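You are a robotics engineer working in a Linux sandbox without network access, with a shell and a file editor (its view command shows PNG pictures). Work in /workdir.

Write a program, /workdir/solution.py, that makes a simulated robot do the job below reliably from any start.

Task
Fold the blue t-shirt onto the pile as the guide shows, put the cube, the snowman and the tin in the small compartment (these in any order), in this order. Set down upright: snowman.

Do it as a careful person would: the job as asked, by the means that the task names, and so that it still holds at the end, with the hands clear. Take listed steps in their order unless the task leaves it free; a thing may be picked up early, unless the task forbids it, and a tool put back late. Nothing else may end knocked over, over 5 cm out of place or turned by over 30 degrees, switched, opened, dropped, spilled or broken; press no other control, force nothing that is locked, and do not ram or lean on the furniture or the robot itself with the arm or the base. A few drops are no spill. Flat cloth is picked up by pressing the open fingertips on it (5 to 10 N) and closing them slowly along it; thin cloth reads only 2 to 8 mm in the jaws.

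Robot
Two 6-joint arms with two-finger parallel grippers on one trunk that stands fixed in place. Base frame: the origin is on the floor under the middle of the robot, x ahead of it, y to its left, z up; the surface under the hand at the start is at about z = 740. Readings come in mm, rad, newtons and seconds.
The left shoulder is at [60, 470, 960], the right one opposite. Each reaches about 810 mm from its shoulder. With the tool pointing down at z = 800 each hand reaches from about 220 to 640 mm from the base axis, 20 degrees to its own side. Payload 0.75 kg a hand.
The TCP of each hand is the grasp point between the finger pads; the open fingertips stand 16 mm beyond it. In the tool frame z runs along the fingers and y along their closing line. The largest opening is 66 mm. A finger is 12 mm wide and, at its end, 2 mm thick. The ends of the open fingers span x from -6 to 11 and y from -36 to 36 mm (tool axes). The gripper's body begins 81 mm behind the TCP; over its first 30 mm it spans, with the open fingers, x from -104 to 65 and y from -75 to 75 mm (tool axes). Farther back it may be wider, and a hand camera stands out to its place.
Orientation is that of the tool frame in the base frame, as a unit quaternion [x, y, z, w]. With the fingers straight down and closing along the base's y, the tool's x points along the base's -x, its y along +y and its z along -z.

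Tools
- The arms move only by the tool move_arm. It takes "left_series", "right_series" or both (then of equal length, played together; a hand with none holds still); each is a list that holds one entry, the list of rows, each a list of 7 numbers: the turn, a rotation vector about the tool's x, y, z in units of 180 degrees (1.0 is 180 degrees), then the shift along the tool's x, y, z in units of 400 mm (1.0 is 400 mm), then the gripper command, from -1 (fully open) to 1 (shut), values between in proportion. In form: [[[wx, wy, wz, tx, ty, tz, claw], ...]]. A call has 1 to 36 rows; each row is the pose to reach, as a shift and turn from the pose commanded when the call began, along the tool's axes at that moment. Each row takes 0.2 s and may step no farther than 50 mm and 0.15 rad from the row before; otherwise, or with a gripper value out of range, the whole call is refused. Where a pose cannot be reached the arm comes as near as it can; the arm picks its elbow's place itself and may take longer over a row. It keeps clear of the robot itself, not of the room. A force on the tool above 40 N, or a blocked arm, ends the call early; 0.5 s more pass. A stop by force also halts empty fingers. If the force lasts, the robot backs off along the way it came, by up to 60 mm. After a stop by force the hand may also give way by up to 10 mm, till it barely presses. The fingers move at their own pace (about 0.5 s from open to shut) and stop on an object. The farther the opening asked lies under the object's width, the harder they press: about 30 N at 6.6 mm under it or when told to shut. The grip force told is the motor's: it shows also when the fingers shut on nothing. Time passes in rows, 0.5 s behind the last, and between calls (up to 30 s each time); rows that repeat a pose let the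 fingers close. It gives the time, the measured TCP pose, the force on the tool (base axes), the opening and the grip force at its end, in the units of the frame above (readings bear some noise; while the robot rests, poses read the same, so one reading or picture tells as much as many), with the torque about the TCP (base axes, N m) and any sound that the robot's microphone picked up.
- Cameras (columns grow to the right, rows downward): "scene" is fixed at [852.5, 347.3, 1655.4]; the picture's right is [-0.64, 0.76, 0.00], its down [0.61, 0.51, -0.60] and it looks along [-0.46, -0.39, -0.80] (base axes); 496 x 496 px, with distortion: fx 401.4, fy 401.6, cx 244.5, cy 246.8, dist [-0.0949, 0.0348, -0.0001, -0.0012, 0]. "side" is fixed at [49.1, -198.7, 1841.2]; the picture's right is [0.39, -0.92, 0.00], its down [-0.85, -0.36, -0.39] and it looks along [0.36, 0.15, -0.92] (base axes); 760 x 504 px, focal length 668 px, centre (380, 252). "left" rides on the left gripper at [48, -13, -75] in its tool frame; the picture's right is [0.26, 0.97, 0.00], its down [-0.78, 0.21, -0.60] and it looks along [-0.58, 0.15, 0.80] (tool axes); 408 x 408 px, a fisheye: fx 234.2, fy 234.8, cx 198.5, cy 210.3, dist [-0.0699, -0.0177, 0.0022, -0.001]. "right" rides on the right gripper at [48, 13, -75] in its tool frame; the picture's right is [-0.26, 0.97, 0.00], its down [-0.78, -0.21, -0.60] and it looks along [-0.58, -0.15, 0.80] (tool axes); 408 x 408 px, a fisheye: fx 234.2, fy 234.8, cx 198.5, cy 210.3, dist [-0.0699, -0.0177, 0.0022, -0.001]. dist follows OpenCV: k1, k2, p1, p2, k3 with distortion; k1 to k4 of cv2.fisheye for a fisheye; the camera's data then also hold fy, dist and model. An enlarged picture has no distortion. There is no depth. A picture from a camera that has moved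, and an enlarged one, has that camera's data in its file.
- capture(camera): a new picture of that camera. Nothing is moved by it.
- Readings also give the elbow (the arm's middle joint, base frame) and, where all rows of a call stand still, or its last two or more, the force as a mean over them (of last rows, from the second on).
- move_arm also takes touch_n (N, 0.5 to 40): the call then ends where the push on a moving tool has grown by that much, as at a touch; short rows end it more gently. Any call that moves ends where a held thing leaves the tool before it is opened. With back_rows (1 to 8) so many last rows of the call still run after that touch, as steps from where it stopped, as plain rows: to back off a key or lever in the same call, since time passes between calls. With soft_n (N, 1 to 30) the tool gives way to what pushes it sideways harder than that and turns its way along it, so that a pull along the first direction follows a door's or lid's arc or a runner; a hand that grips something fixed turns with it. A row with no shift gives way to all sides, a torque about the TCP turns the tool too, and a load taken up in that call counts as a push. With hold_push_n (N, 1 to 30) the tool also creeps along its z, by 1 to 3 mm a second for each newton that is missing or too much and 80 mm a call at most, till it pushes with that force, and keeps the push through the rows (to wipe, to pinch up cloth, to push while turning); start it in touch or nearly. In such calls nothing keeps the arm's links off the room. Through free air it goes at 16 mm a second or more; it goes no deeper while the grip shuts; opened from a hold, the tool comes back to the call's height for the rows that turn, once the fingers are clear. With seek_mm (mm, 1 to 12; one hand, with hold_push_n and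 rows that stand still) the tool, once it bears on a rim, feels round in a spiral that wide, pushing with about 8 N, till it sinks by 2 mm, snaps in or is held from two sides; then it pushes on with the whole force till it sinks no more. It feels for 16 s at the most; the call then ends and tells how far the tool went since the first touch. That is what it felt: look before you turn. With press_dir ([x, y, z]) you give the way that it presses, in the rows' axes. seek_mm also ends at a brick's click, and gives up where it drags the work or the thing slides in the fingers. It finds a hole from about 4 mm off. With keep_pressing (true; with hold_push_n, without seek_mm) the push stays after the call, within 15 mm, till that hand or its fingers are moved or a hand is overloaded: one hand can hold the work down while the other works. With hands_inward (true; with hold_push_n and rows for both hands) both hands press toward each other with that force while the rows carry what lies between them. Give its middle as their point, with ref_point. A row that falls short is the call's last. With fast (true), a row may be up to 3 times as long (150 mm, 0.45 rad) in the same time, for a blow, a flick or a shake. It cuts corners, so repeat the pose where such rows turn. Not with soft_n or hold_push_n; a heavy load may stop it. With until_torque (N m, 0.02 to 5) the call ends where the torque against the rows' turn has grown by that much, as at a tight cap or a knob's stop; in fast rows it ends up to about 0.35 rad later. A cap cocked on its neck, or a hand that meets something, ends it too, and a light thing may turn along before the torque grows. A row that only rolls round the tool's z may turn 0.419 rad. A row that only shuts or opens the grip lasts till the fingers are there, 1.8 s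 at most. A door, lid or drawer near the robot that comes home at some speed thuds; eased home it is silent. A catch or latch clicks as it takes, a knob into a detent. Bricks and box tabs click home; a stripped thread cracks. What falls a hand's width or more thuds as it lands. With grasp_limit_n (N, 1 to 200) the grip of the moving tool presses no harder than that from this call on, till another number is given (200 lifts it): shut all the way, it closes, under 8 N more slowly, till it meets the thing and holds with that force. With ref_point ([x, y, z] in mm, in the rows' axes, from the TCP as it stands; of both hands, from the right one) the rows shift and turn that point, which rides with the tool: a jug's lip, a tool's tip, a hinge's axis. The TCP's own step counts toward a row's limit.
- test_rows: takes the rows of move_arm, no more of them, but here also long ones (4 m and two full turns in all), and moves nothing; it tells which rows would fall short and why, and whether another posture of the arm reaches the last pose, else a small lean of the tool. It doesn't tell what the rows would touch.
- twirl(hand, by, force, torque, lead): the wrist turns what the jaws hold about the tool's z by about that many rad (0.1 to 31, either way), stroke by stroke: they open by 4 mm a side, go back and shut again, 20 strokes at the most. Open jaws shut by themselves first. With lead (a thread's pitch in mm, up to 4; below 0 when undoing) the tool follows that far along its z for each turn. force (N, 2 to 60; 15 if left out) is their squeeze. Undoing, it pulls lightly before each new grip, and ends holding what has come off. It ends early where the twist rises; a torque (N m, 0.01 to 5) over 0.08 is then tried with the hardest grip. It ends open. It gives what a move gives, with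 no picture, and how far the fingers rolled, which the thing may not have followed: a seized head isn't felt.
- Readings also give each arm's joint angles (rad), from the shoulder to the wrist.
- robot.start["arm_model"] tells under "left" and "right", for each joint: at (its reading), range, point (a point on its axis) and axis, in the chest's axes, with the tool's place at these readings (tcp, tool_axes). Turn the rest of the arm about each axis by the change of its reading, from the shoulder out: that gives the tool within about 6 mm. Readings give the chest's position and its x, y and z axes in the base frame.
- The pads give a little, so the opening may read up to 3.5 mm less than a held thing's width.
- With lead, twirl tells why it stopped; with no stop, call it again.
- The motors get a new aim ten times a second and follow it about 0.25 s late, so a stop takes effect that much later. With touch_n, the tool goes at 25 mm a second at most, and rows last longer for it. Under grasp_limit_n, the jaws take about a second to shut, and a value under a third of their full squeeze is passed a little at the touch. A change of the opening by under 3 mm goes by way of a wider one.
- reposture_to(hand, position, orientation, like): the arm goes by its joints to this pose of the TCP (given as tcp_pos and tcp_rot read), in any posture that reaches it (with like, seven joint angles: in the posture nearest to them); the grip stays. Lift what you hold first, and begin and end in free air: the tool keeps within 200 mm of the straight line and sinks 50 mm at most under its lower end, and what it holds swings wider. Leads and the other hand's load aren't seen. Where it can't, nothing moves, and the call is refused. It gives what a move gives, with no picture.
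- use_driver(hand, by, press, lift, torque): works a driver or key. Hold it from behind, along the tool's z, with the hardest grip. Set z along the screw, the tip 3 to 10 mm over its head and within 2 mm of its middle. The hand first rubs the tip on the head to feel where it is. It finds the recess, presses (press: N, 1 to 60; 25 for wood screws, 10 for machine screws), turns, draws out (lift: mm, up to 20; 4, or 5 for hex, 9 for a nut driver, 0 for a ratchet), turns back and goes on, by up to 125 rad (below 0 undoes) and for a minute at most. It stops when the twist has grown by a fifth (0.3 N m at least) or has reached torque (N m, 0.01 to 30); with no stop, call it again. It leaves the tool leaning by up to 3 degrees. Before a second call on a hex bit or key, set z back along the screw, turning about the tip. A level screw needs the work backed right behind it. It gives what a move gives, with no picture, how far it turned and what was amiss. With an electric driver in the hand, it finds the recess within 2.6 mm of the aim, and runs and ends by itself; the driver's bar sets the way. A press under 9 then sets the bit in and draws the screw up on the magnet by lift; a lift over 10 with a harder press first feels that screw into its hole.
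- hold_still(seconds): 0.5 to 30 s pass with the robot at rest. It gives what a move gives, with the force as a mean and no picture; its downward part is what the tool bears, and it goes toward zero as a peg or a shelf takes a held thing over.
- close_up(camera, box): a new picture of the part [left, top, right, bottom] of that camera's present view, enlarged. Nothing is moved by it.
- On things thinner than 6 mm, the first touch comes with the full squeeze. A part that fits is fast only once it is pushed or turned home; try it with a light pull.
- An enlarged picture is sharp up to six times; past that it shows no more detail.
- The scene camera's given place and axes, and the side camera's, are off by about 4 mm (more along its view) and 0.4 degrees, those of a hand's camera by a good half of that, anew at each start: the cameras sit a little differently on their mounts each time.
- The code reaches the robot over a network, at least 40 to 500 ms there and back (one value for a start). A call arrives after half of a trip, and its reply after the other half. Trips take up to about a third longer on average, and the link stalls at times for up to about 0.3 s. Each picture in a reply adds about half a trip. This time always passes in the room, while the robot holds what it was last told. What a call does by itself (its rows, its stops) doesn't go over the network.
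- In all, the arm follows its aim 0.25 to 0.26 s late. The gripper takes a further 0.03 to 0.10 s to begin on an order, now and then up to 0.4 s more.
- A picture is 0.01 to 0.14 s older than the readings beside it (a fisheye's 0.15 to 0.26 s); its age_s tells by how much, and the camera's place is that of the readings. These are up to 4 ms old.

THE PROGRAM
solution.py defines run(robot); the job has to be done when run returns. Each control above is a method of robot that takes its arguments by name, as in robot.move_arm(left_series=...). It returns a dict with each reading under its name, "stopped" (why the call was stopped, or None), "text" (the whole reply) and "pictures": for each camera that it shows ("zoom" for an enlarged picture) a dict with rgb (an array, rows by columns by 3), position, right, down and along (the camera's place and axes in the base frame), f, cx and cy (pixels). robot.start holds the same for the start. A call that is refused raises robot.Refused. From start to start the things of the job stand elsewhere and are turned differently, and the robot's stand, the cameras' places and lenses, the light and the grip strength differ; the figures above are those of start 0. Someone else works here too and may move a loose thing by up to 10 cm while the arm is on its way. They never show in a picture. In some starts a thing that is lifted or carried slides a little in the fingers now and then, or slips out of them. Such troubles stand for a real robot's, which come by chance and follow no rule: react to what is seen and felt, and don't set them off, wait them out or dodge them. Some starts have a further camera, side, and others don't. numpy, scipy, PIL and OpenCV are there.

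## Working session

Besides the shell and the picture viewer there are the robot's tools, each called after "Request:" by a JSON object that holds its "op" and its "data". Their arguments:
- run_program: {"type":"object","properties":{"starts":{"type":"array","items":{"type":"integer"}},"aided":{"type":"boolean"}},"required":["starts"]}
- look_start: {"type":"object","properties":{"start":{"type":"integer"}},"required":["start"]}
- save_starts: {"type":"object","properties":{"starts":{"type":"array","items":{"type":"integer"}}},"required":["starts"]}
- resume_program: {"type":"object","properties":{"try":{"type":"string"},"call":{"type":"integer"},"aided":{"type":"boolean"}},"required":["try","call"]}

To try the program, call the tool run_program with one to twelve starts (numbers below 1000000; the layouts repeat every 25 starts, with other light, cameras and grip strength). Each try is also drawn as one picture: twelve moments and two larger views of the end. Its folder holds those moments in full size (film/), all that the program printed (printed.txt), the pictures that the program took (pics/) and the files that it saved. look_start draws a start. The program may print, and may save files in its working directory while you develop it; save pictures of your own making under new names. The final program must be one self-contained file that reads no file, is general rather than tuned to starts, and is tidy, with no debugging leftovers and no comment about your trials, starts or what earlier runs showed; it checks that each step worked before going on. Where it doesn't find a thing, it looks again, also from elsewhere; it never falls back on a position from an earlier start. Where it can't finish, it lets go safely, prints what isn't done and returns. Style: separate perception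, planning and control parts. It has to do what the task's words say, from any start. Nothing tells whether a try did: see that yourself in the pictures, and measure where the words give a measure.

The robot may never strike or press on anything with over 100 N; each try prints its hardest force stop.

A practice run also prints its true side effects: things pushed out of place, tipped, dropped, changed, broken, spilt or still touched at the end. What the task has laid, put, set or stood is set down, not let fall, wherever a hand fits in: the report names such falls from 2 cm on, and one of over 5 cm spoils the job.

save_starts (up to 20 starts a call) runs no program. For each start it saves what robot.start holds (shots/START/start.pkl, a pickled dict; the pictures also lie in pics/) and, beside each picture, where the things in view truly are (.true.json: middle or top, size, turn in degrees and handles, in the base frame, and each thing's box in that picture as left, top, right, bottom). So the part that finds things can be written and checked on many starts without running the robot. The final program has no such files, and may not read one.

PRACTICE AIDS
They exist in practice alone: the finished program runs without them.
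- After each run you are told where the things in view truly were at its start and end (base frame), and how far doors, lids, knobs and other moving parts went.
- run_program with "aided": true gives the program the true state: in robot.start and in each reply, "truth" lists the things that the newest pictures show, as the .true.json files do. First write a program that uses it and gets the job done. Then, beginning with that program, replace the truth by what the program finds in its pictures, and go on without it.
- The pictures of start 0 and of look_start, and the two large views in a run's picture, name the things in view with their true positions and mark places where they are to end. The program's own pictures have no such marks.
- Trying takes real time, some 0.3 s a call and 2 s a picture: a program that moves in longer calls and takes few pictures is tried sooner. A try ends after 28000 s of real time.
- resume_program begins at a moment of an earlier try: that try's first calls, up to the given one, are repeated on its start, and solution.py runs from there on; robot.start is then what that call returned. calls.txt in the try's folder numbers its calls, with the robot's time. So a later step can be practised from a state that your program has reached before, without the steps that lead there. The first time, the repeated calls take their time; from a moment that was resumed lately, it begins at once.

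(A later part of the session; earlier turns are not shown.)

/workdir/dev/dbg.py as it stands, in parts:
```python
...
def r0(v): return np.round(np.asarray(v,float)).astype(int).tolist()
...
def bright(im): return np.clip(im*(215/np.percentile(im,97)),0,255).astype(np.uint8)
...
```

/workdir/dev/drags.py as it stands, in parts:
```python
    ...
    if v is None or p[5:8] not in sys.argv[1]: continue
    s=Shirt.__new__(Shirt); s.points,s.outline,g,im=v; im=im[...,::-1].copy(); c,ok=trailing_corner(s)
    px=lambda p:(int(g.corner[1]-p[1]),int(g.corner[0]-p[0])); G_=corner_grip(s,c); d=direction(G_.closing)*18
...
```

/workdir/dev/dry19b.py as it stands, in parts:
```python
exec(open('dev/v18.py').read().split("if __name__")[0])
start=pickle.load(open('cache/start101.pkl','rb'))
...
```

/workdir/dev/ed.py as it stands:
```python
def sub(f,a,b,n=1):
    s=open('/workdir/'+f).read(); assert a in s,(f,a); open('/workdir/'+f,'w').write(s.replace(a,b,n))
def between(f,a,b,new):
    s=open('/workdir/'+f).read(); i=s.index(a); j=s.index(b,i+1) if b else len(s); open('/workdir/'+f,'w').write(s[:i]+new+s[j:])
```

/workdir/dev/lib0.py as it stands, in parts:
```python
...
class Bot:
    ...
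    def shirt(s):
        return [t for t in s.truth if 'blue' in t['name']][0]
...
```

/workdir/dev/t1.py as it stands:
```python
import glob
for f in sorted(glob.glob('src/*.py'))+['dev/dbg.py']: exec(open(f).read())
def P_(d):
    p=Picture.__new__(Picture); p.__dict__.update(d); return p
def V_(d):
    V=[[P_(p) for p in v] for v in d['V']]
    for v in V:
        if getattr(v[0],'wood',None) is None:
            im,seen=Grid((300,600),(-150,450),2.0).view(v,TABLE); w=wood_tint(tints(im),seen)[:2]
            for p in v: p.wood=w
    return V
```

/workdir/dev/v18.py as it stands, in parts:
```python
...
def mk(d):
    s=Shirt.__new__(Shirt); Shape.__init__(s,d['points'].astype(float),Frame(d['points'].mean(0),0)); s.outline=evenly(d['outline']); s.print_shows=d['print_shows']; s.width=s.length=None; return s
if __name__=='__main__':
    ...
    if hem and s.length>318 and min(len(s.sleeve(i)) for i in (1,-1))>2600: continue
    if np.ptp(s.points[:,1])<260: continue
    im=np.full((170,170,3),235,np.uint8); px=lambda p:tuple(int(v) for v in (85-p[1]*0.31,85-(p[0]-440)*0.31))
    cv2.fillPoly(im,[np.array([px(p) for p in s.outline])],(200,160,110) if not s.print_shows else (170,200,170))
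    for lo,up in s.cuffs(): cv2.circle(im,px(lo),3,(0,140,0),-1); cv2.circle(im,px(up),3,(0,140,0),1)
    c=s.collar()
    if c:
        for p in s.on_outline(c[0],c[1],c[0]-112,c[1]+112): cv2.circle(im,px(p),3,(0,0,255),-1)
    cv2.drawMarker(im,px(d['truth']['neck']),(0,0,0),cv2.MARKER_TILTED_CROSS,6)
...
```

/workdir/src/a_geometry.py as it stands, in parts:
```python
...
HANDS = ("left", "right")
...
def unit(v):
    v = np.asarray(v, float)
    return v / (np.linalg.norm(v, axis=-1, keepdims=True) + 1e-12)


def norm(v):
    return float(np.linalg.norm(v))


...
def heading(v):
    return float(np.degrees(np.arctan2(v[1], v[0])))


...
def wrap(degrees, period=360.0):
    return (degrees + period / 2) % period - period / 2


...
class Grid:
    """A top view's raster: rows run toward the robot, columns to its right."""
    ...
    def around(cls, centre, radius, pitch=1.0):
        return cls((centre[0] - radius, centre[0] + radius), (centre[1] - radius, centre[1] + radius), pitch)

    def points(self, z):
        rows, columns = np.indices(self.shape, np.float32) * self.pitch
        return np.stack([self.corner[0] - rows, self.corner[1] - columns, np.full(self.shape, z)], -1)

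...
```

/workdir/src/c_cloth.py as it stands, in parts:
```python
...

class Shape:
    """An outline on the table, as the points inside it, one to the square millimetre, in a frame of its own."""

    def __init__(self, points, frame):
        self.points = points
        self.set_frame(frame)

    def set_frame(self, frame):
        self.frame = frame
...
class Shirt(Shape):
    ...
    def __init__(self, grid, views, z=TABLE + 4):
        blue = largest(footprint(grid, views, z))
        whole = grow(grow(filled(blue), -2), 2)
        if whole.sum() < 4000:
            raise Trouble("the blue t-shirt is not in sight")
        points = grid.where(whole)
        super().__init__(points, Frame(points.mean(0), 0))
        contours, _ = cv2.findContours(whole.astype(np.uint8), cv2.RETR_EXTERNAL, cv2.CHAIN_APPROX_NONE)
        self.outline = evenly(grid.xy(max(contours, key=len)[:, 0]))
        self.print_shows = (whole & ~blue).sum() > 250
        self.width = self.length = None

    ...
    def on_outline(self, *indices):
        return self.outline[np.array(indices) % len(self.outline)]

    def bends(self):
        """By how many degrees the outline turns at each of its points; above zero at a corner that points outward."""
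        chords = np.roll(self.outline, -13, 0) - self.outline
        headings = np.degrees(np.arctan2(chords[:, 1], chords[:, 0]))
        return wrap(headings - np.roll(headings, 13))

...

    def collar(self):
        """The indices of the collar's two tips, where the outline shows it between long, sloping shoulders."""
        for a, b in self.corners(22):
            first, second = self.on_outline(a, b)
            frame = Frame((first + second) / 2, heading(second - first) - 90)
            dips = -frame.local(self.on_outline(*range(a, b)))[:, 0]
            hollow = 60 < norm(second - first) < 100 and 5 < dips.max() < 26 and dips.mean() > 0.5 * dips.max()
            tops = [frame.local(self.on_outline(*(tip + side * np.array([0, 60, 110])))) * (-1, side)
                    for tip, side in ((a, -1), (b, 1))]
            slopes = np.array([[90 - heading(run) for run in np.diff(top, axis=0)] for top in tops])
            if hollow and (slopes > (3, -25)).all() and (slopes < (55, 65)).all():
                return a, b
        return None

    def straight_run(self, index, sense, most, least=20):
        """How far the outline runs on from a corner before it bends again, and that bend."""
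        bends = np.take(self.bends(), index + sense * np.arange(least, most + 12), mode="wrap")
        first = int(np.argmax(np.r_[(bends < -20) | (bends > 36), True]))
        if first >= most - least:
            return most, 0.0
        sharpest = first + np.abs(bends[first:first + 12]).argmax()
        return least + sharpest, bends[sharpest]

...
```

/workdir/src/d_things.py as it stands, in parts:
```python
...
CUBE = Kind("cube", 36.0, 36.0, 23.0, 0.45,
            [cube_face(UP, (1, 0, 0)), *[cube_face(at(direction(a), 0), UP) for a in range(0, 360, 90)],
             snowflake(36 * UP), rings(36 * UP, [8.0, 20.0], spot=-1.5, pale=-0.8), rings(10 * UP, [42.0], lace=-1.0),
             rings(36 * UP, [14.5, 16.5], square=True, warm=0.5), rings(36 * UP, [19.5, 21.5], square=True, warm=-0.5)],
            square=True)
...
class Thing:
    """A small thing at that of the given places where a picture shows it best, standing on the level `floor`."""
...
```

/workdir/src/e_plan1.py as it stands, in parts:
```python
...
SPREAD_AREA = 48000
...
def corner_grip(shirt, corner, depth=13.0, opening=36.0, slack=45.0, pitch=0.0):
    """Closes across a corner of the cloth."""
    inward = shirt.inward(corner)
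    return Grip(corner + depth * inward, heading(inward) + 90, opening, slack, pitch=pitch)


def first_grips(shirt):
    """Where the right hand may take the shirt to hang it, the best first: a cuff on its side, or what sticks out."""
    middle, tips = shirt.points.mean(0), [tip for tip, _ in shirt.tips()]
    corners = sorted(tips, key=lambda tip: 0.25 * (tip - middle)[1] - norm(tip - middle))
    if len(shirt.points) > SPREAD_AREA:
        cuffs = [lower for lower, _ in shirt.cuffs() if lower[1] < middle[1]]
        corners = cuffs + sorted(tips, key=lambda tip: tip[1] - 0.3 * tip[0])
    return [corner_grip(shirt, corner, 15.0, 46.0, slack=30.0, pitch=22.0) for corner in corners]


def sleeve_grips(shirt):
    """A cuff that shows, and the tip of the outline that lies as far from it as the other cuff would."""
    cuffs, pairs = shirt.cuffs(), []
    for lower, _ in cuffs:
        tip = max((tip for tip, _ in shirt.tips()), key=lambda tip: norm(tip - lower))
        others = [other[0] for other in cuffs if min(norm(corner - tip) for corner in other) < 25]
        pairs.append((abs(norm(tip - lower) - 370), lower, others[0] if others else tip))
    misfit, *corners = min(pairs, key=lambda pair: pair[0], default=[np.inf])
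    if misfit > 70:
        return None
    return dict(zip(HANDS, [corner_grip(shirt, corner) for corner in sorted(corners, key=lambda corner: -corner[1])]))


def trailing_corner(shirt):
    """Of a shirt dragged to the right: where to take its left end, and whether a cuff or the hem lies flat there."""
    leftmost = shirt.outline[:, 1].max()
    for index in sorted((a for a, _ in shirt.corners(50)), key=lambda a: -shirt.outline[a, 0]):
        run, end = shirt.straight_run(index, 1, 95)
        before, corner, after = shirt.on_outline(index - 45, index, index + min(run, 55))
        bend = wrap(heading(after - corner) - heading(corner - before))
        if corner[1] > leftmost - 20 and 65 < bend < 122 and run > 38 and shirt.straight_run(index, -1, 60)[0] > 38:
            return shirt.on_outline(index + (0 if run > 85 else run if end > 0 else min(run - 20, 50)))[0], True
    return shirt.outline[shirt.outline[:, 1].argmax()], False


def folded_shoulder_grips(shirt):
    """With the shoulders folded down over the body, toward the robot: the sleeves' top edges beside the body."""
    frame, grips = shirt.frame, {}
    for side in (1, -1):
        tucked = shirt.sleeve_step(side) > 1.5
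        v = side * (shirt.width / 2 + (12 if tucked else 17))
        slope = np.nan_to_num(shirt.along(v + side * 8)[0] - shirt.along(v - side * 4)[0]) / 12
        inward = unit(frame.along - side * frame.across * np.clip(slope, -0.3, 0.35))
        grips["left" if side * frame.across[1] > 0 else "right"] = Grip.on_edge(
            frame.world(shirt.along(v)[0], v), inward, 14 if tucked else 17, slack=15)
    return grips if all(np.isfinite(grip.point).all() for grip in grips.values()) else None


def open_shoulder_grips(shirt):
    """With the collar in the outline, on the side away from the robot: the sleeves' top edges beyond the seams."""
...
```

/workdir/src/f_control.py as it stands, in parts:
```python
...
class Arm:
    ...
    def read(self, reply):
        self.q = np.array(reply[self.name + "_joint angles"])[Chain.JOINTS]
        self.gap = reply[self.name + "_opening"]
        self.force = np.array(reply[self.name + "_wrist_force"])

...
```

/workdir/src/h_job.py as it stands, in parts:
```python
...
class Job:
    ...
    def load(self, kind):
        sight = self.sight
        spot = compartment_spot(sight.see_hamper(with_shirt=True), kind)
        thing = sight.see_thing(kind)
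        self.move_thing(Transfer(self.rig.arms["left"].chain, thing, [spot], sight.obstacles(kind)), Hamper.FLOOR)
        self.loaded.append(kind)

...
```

```bash
cd /workdir; cat > /tmp/e.py <<'E'
exec(open('/workdir/dev/ed.py').read())
between('src/e_plan1.py','def sleeve_grips','def folded_shoulder_grips','''def sleeve_grips(shirt):
    """A cuff that shows, and the corner that the outline reaches from there after both shoulders' length."""
    for lower, upper in shirt.cuffs():
        sense, size = np.sign(upper - lower), len(shirt.outline)
        ends = [index for index in upper + sense * np.arange(370, 490) if shirt.is_corner(index, 45)]
        if ends:
            pair = sorted(shirt.on_outline(lower, max(ends, key=lambda end: shirt.bends[end % size])), key=lambda c: -c[1])
            if norm(pair[0] - pair[1]) > 260:
                return dict(zip(HANDS, [corner_grip(shirt, corner) for corner in pair]))
    return None


def trailing_corner(shirt):
    """Of a shirt dragged to the right: where to take its left end, and whether a cuff lies flat there."""
    leftmost = shirt.outline[shirt.outline[:, 1].argmax()]
    for index in sorted((a for a, _ in shirt.corners(38)), key=lambda a: -shirt.outline[a, 0]):
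        run, end = shirt.straight_run(index, 1, 95)
        before, corner, after = shirt.on_outline(index - 40, index, index + 47)
        square = 70 < wrap(heading(after - corner) - heading(corner - before)) < 100
        if corner[1] > leftmost[1] - 15 and square and 47 < run < 92:
            return shirt.on_outline(index + (run if end > 0 else min(run - 20, 45)))[0], True
    return leftmost, False


''')
sub('src/e_plan1.py','''    if len(shirt.points) > SPREAD_AREA:
        cuffs = [lower for lower, _ in shirt.cuffs() if lower[1] < middle[1]]
        corners = cuffs + sorted(tips, key=lambda tip: tip[1] - 0.3 * tip[0])
''','''    if len(shirt.points) > 36000:
        cuffs = [shirt.on_outline(lower)[0] for lower, _ in shirt.cuffs()]
        corners = sorted(cuffs, key=lambda cuff: cuff[1]) + sorted(tips, key=lambda tip: tip[1] - 0.3 * tip[0])
''')
sub('src/e_plan1.py','the best first: a cuff on its side, or what sticks out','the best first: a cuff, or else what sticks out')
between('src/c_cloth.py','    def bends(self)','    def collar(self)','''    def is_corner(self, index, least):
        """Whether the outline has a corner there that points outward."""
        near = np.take(self.bends, index + np.arange(-14, 15), mode="wrap")
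        return near[14] >= max(near.max(), least)

    def corners(self, least):
        """Pairs of indices of neighbouring corners."""
        corners = [index for index in np.flatnonzero(self.bends > least) if self.is_corner(index, least)]
        return zip(corners, corners[1:] + [index + len(self.outline) for index in corners[:1]])

    def cuffs(self):
        """The sleeves' ends that lie flat in the outline, as indices of the corner at the underarm and the other."""
        cuffs = []
        for a, b in self.corners(38):
            before, first, second, after = self.on_outline(a - 60, a, b, b + 60)
            if 42 < norm(second - first) < 86 and b - a < 1.14 * norm(second - first):
                flares = np.array([first - before, after - second]) @ unit(second - first)
                if flares.min() < 30 and np.ptp(flares) > 6:
                    cuffs.append((a, b) if flares[0] > flares[1] else (b, a))
        return cuffs

''')
sub('src/c_cloth.py','np.take(self.bends(), index','np.take(self.bends, index')
sub('src/c_cloth.py','''        self.print_shows =''','''        self.bends = bends_of(self.outline)
        self.print_shows =''')
sub('src/c_cloth.py','''class Shape:''','''def bends_of(outline):
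    """By how many degrees an outline turns at each of its points; above zero at a corner that points outward."""
    chords = np.roll(outline, -13, 0) - outline
    headings = np.degrees(np.arctan2(chords[:, 1], chords[:, 0]))
    return wrap(headings - np.roll(headings, 13))


class Shape:''')
sub('dev/v18.py',"s.print_shows=d","s.bends=bends_of(s.outline); s.print_shows=d")
sub('dev/v18.py',"for lo,up in s.cuffs(): cv2","for lo,up in [s.on_outline(*c) for c in s.cuffs()]: cv2")
sub('dev/v18.py',"    c=s.collar()\n","    c=s.collar(); sg=sleeve_grips(s)\n    for g_ in (sg or {}).values(): cv2.drawMarker(im,px(g_.point),(255,0,255),cv2.MARKER_CROSS,9)\n")
sub('dev/v18.py',"for p in s.on_outline(c[0],c[1],c[0]-112,c[1]+112)","for p in [*s.on_outline(*c),*[g_.point for g_ in (open_shoulder_grips(s) or {}).values()]]")
sub('dev/v18.py',"    if np.ptp(s.points[:,1])<260: continue\n","    if np.ptp(s.points[:,1])<300 or hem and abs(wrap(s.frame.angle))>150 and len(sys.argv)>2: continue\n")
sub('dev/drags.py',"im=im[...,::-1].copy();","s.bends=bends_of(s.outline); im=im[...,::-1].copy();")
E
python3 /tmp/e.py; cat dev/shirts.py; python3 dev/shirts.py 019; python3 dev/v18.py 019,018 nohalved; cp tmp/m.png tmp/a.png; python3 dev/drags.py 019; python3 -c "
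import cv2,numpy as np
a,b=cv2.imread('tmp/a.png'),cv2.imread('tmp/m.png'); cv2.imwrite('tmp/m.png',np.vstack([np.pad(a,((0,0),(0,170),(0,0))),b]))"
```

```text
# collects Shirt outlines of runs into cache/shirts.pkl
import sys; exec(open('dev/t1.py').read())
import re
f='cache/shirts.pkl'; D=pickle.load(open(f,'rb')) if os.path.exists(f) else {}
for run in sys.argv[1:]:
    for folder in sorted(glob.glob(f'runs/{run}_start*')):
        log_=open(folder+'/log.txt').read(); items=[(n,f'{folder}/look{int(k):03d}.pkl') for n,k in re.findall(r'(top\d+) look(\d+)',log_)] or [(os.path.basename(p)[:-4],p) for p in sorted(glob.glob(folder+'/top*.pkl'))]
        for n,p in items:
            key=(run,folder.split('start')[1],n)
            if key in D: continue
            try:
                d=pickle.load(open(p,'rb')); V=V_(d); c=d['look'][0] if 'look' in d else np.array([440.,0]); s=Shirt(Grid.around(c,290),V)
                D[key]=dict(points=s.points.astype(np.float32),outline=s.outline,print_shows=s.print_shows,truth=d['things'].get('blue baby t-shirt'),offset=d.get('offset'))
            except Exception as e: print(key,e)
pickle.dump(D,open(f,'wb')); print(len(D))
465
```

View /workdir/tmp/m.png

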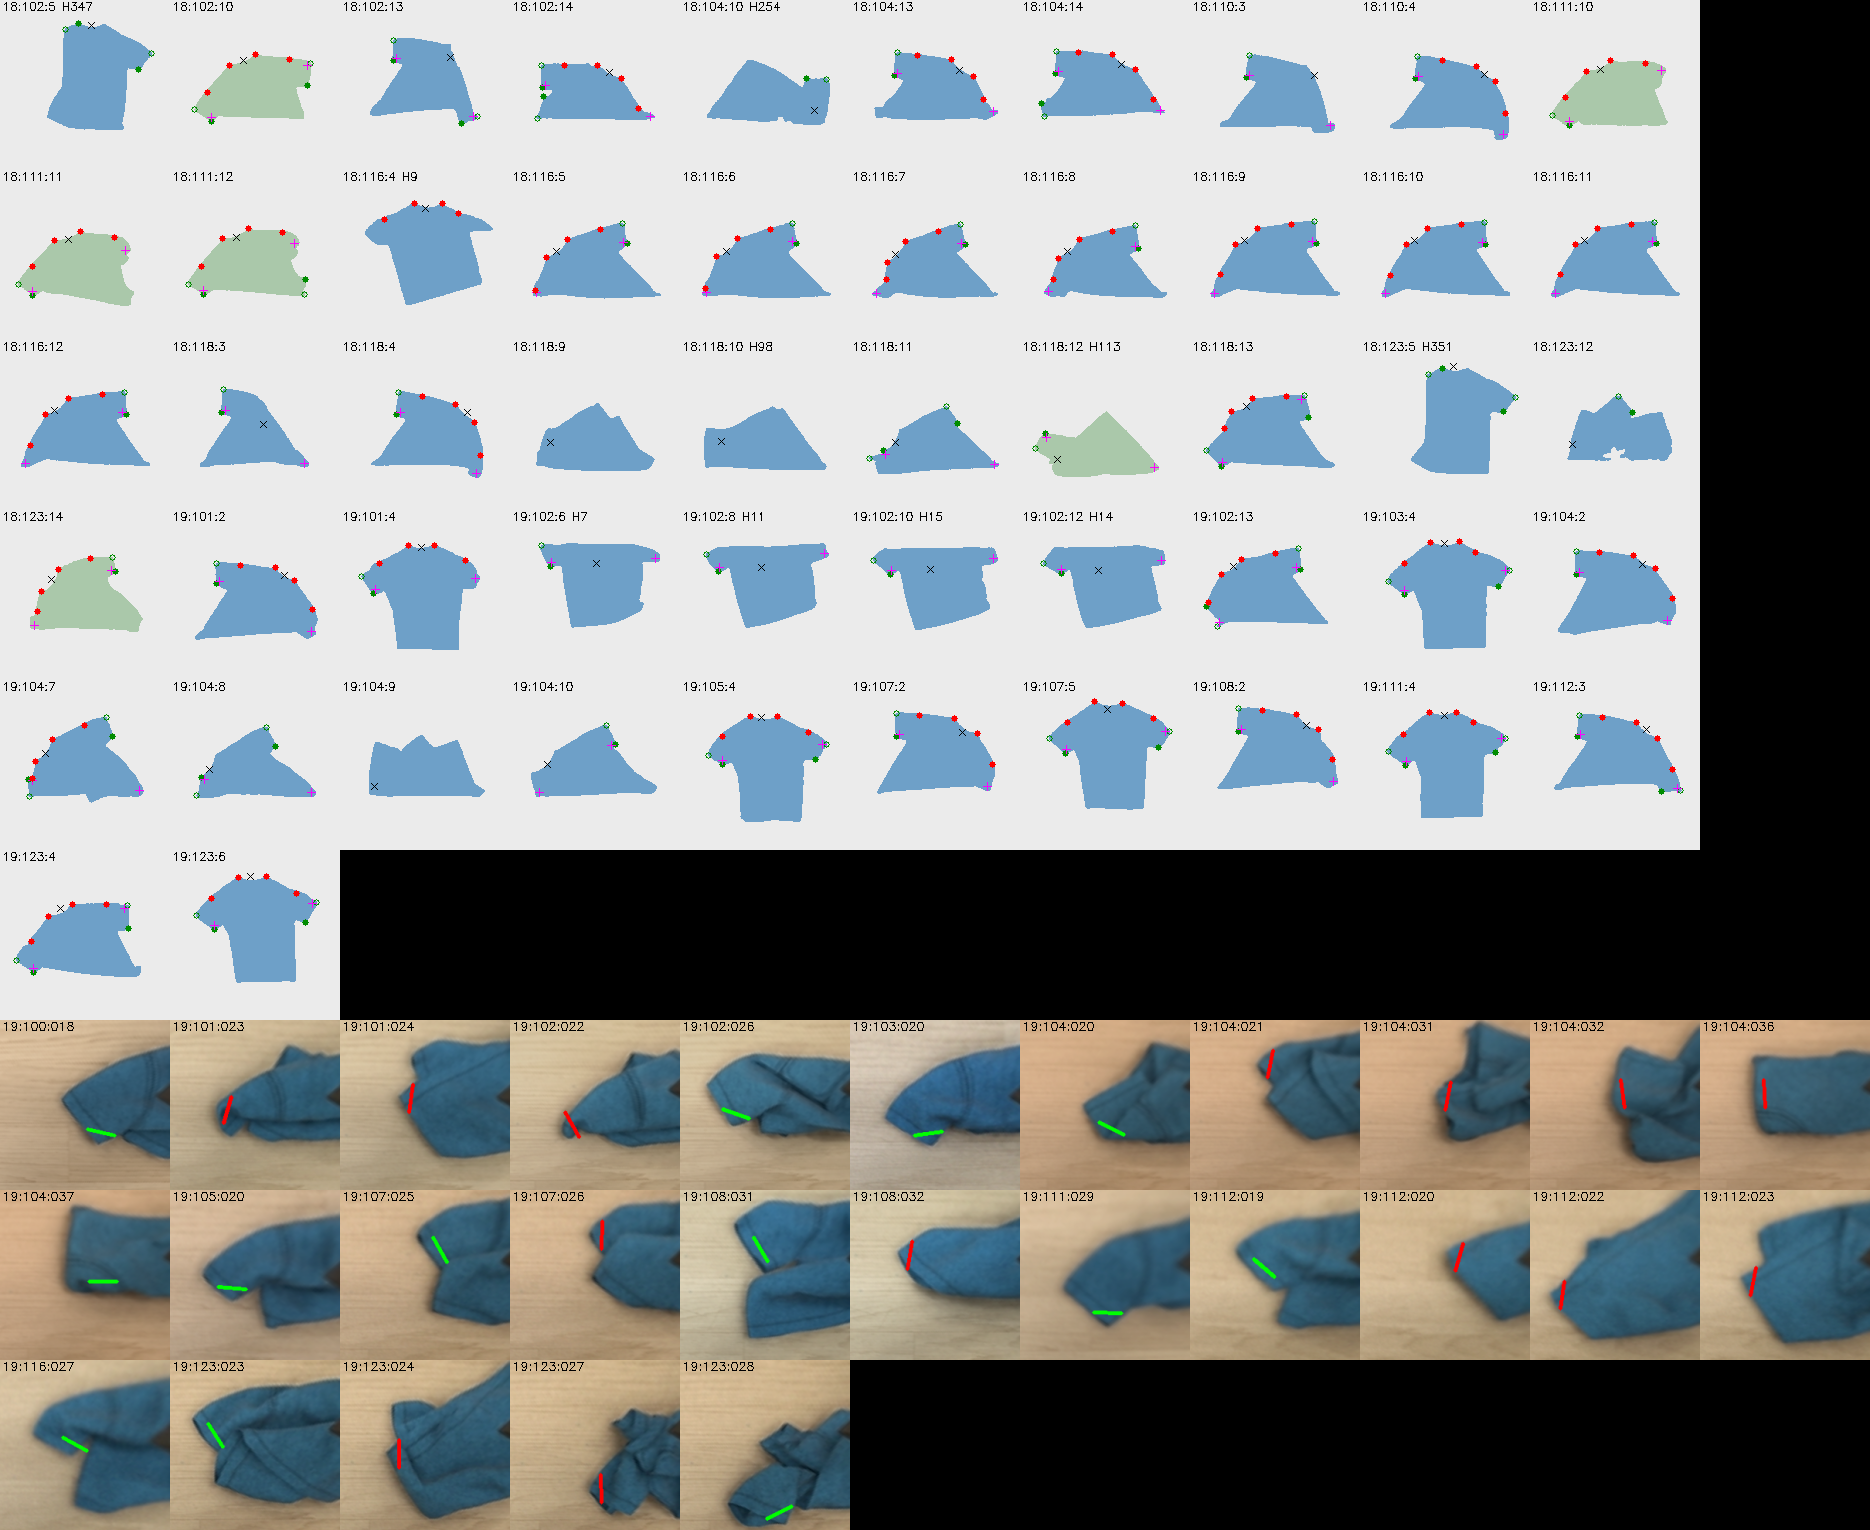

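```bash
cd /workdir; grep -n -B14 -A12 "does not stand" runs/019_start116/log.txt | sed -E 's/ (rot|F|q)=\[[^]]*\]//g' | cut -c1-170; grep -n -B12 -A10 "no free place" runs/019_start102/log.txt | cut -c1-170; grep -h "cube look.*r=45" runs/019_start*/log.txt | grep "762\]" | cut -c1-120
```

```text
93-pile1 look 40 blue [-8, -3, 6, 183, 179] top 819.0 corners [[74, -75], [65, 75], [-77, 65], [-73, -86]] neck [74, -17]
94-[354 t=592.6 real=2082] load
95-[358 t=599.0 real=2090] hamper look41 [429, -3, 179] c=0.30 true=([424, 4, 752], 89.0, 0)
96-  tin look42 r=45 [570, 422, 0] s=1.00 true=([568, 426, 752], -135.0, 0)
97-plan tin cost=39 lean=15 yaw=-0->-1 goal=[314, -64, 744]
98-[365 t=612.5 real=2104] picked tin | l aim=[573, 422, 752] d=[2.4, -1.4, -0.8] gap=48.0
99-[369 t=625.8 real=2122] set
100-  tin look43 r=45 [313, -66, 0] s=1.00 true=([309, -57, 756], -136.0, 0)
101-[372 t=629.7 real=2127] load
102-[376 t=636.5 real=2135] hamper look44 [428, -3, 179] c=0.31 true=([425, 4, 752], 89.0, 0)
103-  cube look45 r=45 [326, 392, 73] s=0.73 true=([324, 398, 758], -17.0, 0)
104-plan cube cost=17 lean=0 yaw=-17->-1 goal=[308, 1, 744]
105-[383 t=650.6 real=2148] picked cube | l aim=[326, 392, 755] d=[-1.6, 1.0, -1.2] gap=35.1
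106-[387 t=661.8 real=2163] set
107:!! load: Trouble('the cube does not stand where it was set down')
108-[390 t=665.6 real=2168] free_hands
109-[390 t=665.6 real=2168] load
110-[394 t=672.7 real=2176] hamper look47 [430, -4, 179] c=0.31 true=([425, 4, 752], 89.0, 0)
111-  tin look49 r=230 [311, -1, 0] s=0.64 true=([309, -57, 756], -136.0, 0)
112-  snowman look49 r=230 [312, -2, 0] s=0.33 true=([453, 398, 771], -154.0, 0)
113-  tin look50 r=230 [258, -156, 0] s=0.37 true=([309, -57, 756], -136.0, 0)
114-  snowman look55 r=230 [558, 56, 0] s=0.75 true=([453, 398, 771], -154.0, 0)
115-  snowman look56 r=230 [530, 86, 0] s=0.57 true=([453, 398, 771], -154.0, 0)
116-  tin look59 r=230 [576, 8, 0] s=0.61 true=([309, -57, 756], -136.0, 0)
117-  cube look59 r=230 [581, 2, 131] s=0.72 true=([306, 10, 762], -1.0, 0)
118-  snowman look60 r=45 [564, 7, 0] s=0.51 true=([453, 398, 771], -154.0, 0)
119-  tin look60 r=230 [376, -145, 0] s=0.41 true=([309, -57, 756], -136.0, 0)
13-  tin look8 r=45 [560, 72, 0] s=1.00 true=([561, 71, 752], 70.0, 0)
14-[105 t=142.0 real=238] park
15-  snowman look9 r=45 [458, 320, 0] s=1.11 true=([462, 319, 771], 121.0, 0)
16-[108 t=145.5 real=242] park
17-  cube look10 r=45 [430, 160, 75] s=1.35 true=([433, 159, 758], 166.0, 0)
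18-  cube look12 r=45 [429, 160, 75] s=1.35 true=([433, 159, 758], 166.0, 0)
19-plan cube cost=19 lean=0 yaw=-15->-8 goal=[421, 421, 740]
20-[120 t=164.1 real=262] picked cube | l aim=[429, 160, 755] d=[-1.0, 0.7, -2.5] rot=[0.0, 0.1, 0.1] F=[-2, 1, 2] gap=35.0 q=[41, 42, 85, -2, 54, 26]
21-[124 t=176.9 real=276] set
22-  cube look13 r=45 [420, 422, 82] s=1.39 true=([424, 420, 758], 172.0, 0)
23-[127 t=179.2 real=280] park
24-  tin look14 r=45 [558, 72, 0] s=1.00 true=([561, 71, 752], 70.0, 0)
25:!! park: Trouble('there is no free place for the tin')
26-[133 t=187.3 real=289] free_hands
27-[133 t=187.3 real=289] park
28-  tin look16 r=45 [559, 72, 0] s=1.00 true=([561, 71, 752], 70.0, 0)
29-  tin look18 r=45 [559, 72, 0] s=1.00 true=([561, 71, 752], 70.0, 0)
30-plan tin cost=19 lean=20 yaw=-45->-9 goal=[571, 391, 740]
31-[145 t=205.0 real=311] picked tin | l aim=[561, 70, 752] d=[1.9, -0.2, 1.7] rot=[-0.4, -0.4, 0.4] F=[-6, 4, 1] gap=47.9 q=[39, 60, 50, 1, 50, -8]
32-[149 t=215.0 real=323] set
33-  tin look19 r=45 [569, 390, 0] s=0.99 true=([574, 388, 752], 106.0, 0)
34-[155 t=220.0 real=336] hamper look20 [490, -389, 2] c=0.32 true=([492, -395, 752], -88.0, 0)
35-[155 t=220.0 real=336] fold
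  cube look36 r=45 [306, 10, 118] s=0.90 true=([297, 7, 762], 88.0, 0)
  cube look44 r=45 [308, 8, 0] s=0.84 true=([305, 7, 762], 89.0, 0)
  cube look40 r=45 [306, 4, 0] s=0.87 true=([309, 10, 762], 89.0, 0)
  cube look41 r=45 [324, -12, 116] s=0.84 true=([325, -3, 762], 86.0, 0)
  cube look47 r=45 [347, 0, 120] s=0.72 true=([332, 3, 762], 90.0, 0)
  cube look51 r=45 [388, 10, 0] s=0.86 true=([385, 11, 762], 90.0, 0)
  cube look49 r=45 [307, 7, 58] s=0.51 true=([299, 8, 762], -92.0, 0)
  cube look66 r=45 [574, 0, 128] s=0.54 true=([306, 10, 762], -1.0, 0)
  cube look49 r=45 [327, 6, 150] s=0.97 true=([337, 11, 762], -1.0, 0)
```

```bash
cd /workdir; cat > /tmp/d.py <<'E'
exec(open('dev/t1.py').read())
cells=[]
for run,s,k in (('019',116,45),('019',116,46),('019',116,48),('019',111,49),('019',108,51),('019',100,36)):
    d=pickle.load(open(f'runs/{run}_start{s}/look{k:03d}.pkl','rb')); p=V_(d)[0][0]; c=d['look'][0]; t=np.array(d['things']['cube']['centre'][:2])+d['offset'][:2]
    g=Grid.around(c,45,4.0); th=Thing(CUBE,p,g.points(744)[...,:2].reshape(-1,2),744 if k!=45 else 740); print(s,k,r0(c),r0(t),r0(th.xy),round(th.score,2),r0(p.position),p.rgb.shape)
    a=cv2.resize(bright(p.rgb)[...,::-1],(400,300)); b=cv2.resize((th.marks[...,:3]*255).astype(np.uint8),(400,300)); cells.append(np.vstack([a,b]))
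cv2.imwrite('tmp/m.png',np.vstack([np.hstack(cells[:3]),np.hstack(cells[3:])]))
E
python3 /tmp/d.py
```

```text
116 45 [326, 392] [316, 388] [326, 392] 0.73 [324, 378, 990] (408, 408, 3)
116 46 [308, 1] [298, 0] [286, -21] 0.22 [282, 19, 990] (408, 408, 3)
116 48 [308, 1] [298, 0] [285, -21] 0.21 [283, 20, 990] (408, 408, 3)
111 49 [304, 2] [308, 3] [307, 7] 0.51 [280, 22, 993] (408, 408, 3)
108 51 [385, 9] [384, 11] [388, 10] 0.86 [347, 41, 987] (408, 408, 3)
100 36 [306, 9] [299, 8] [306, 10] 0.9 [284, 19, 986] (408, 408, 3)
```

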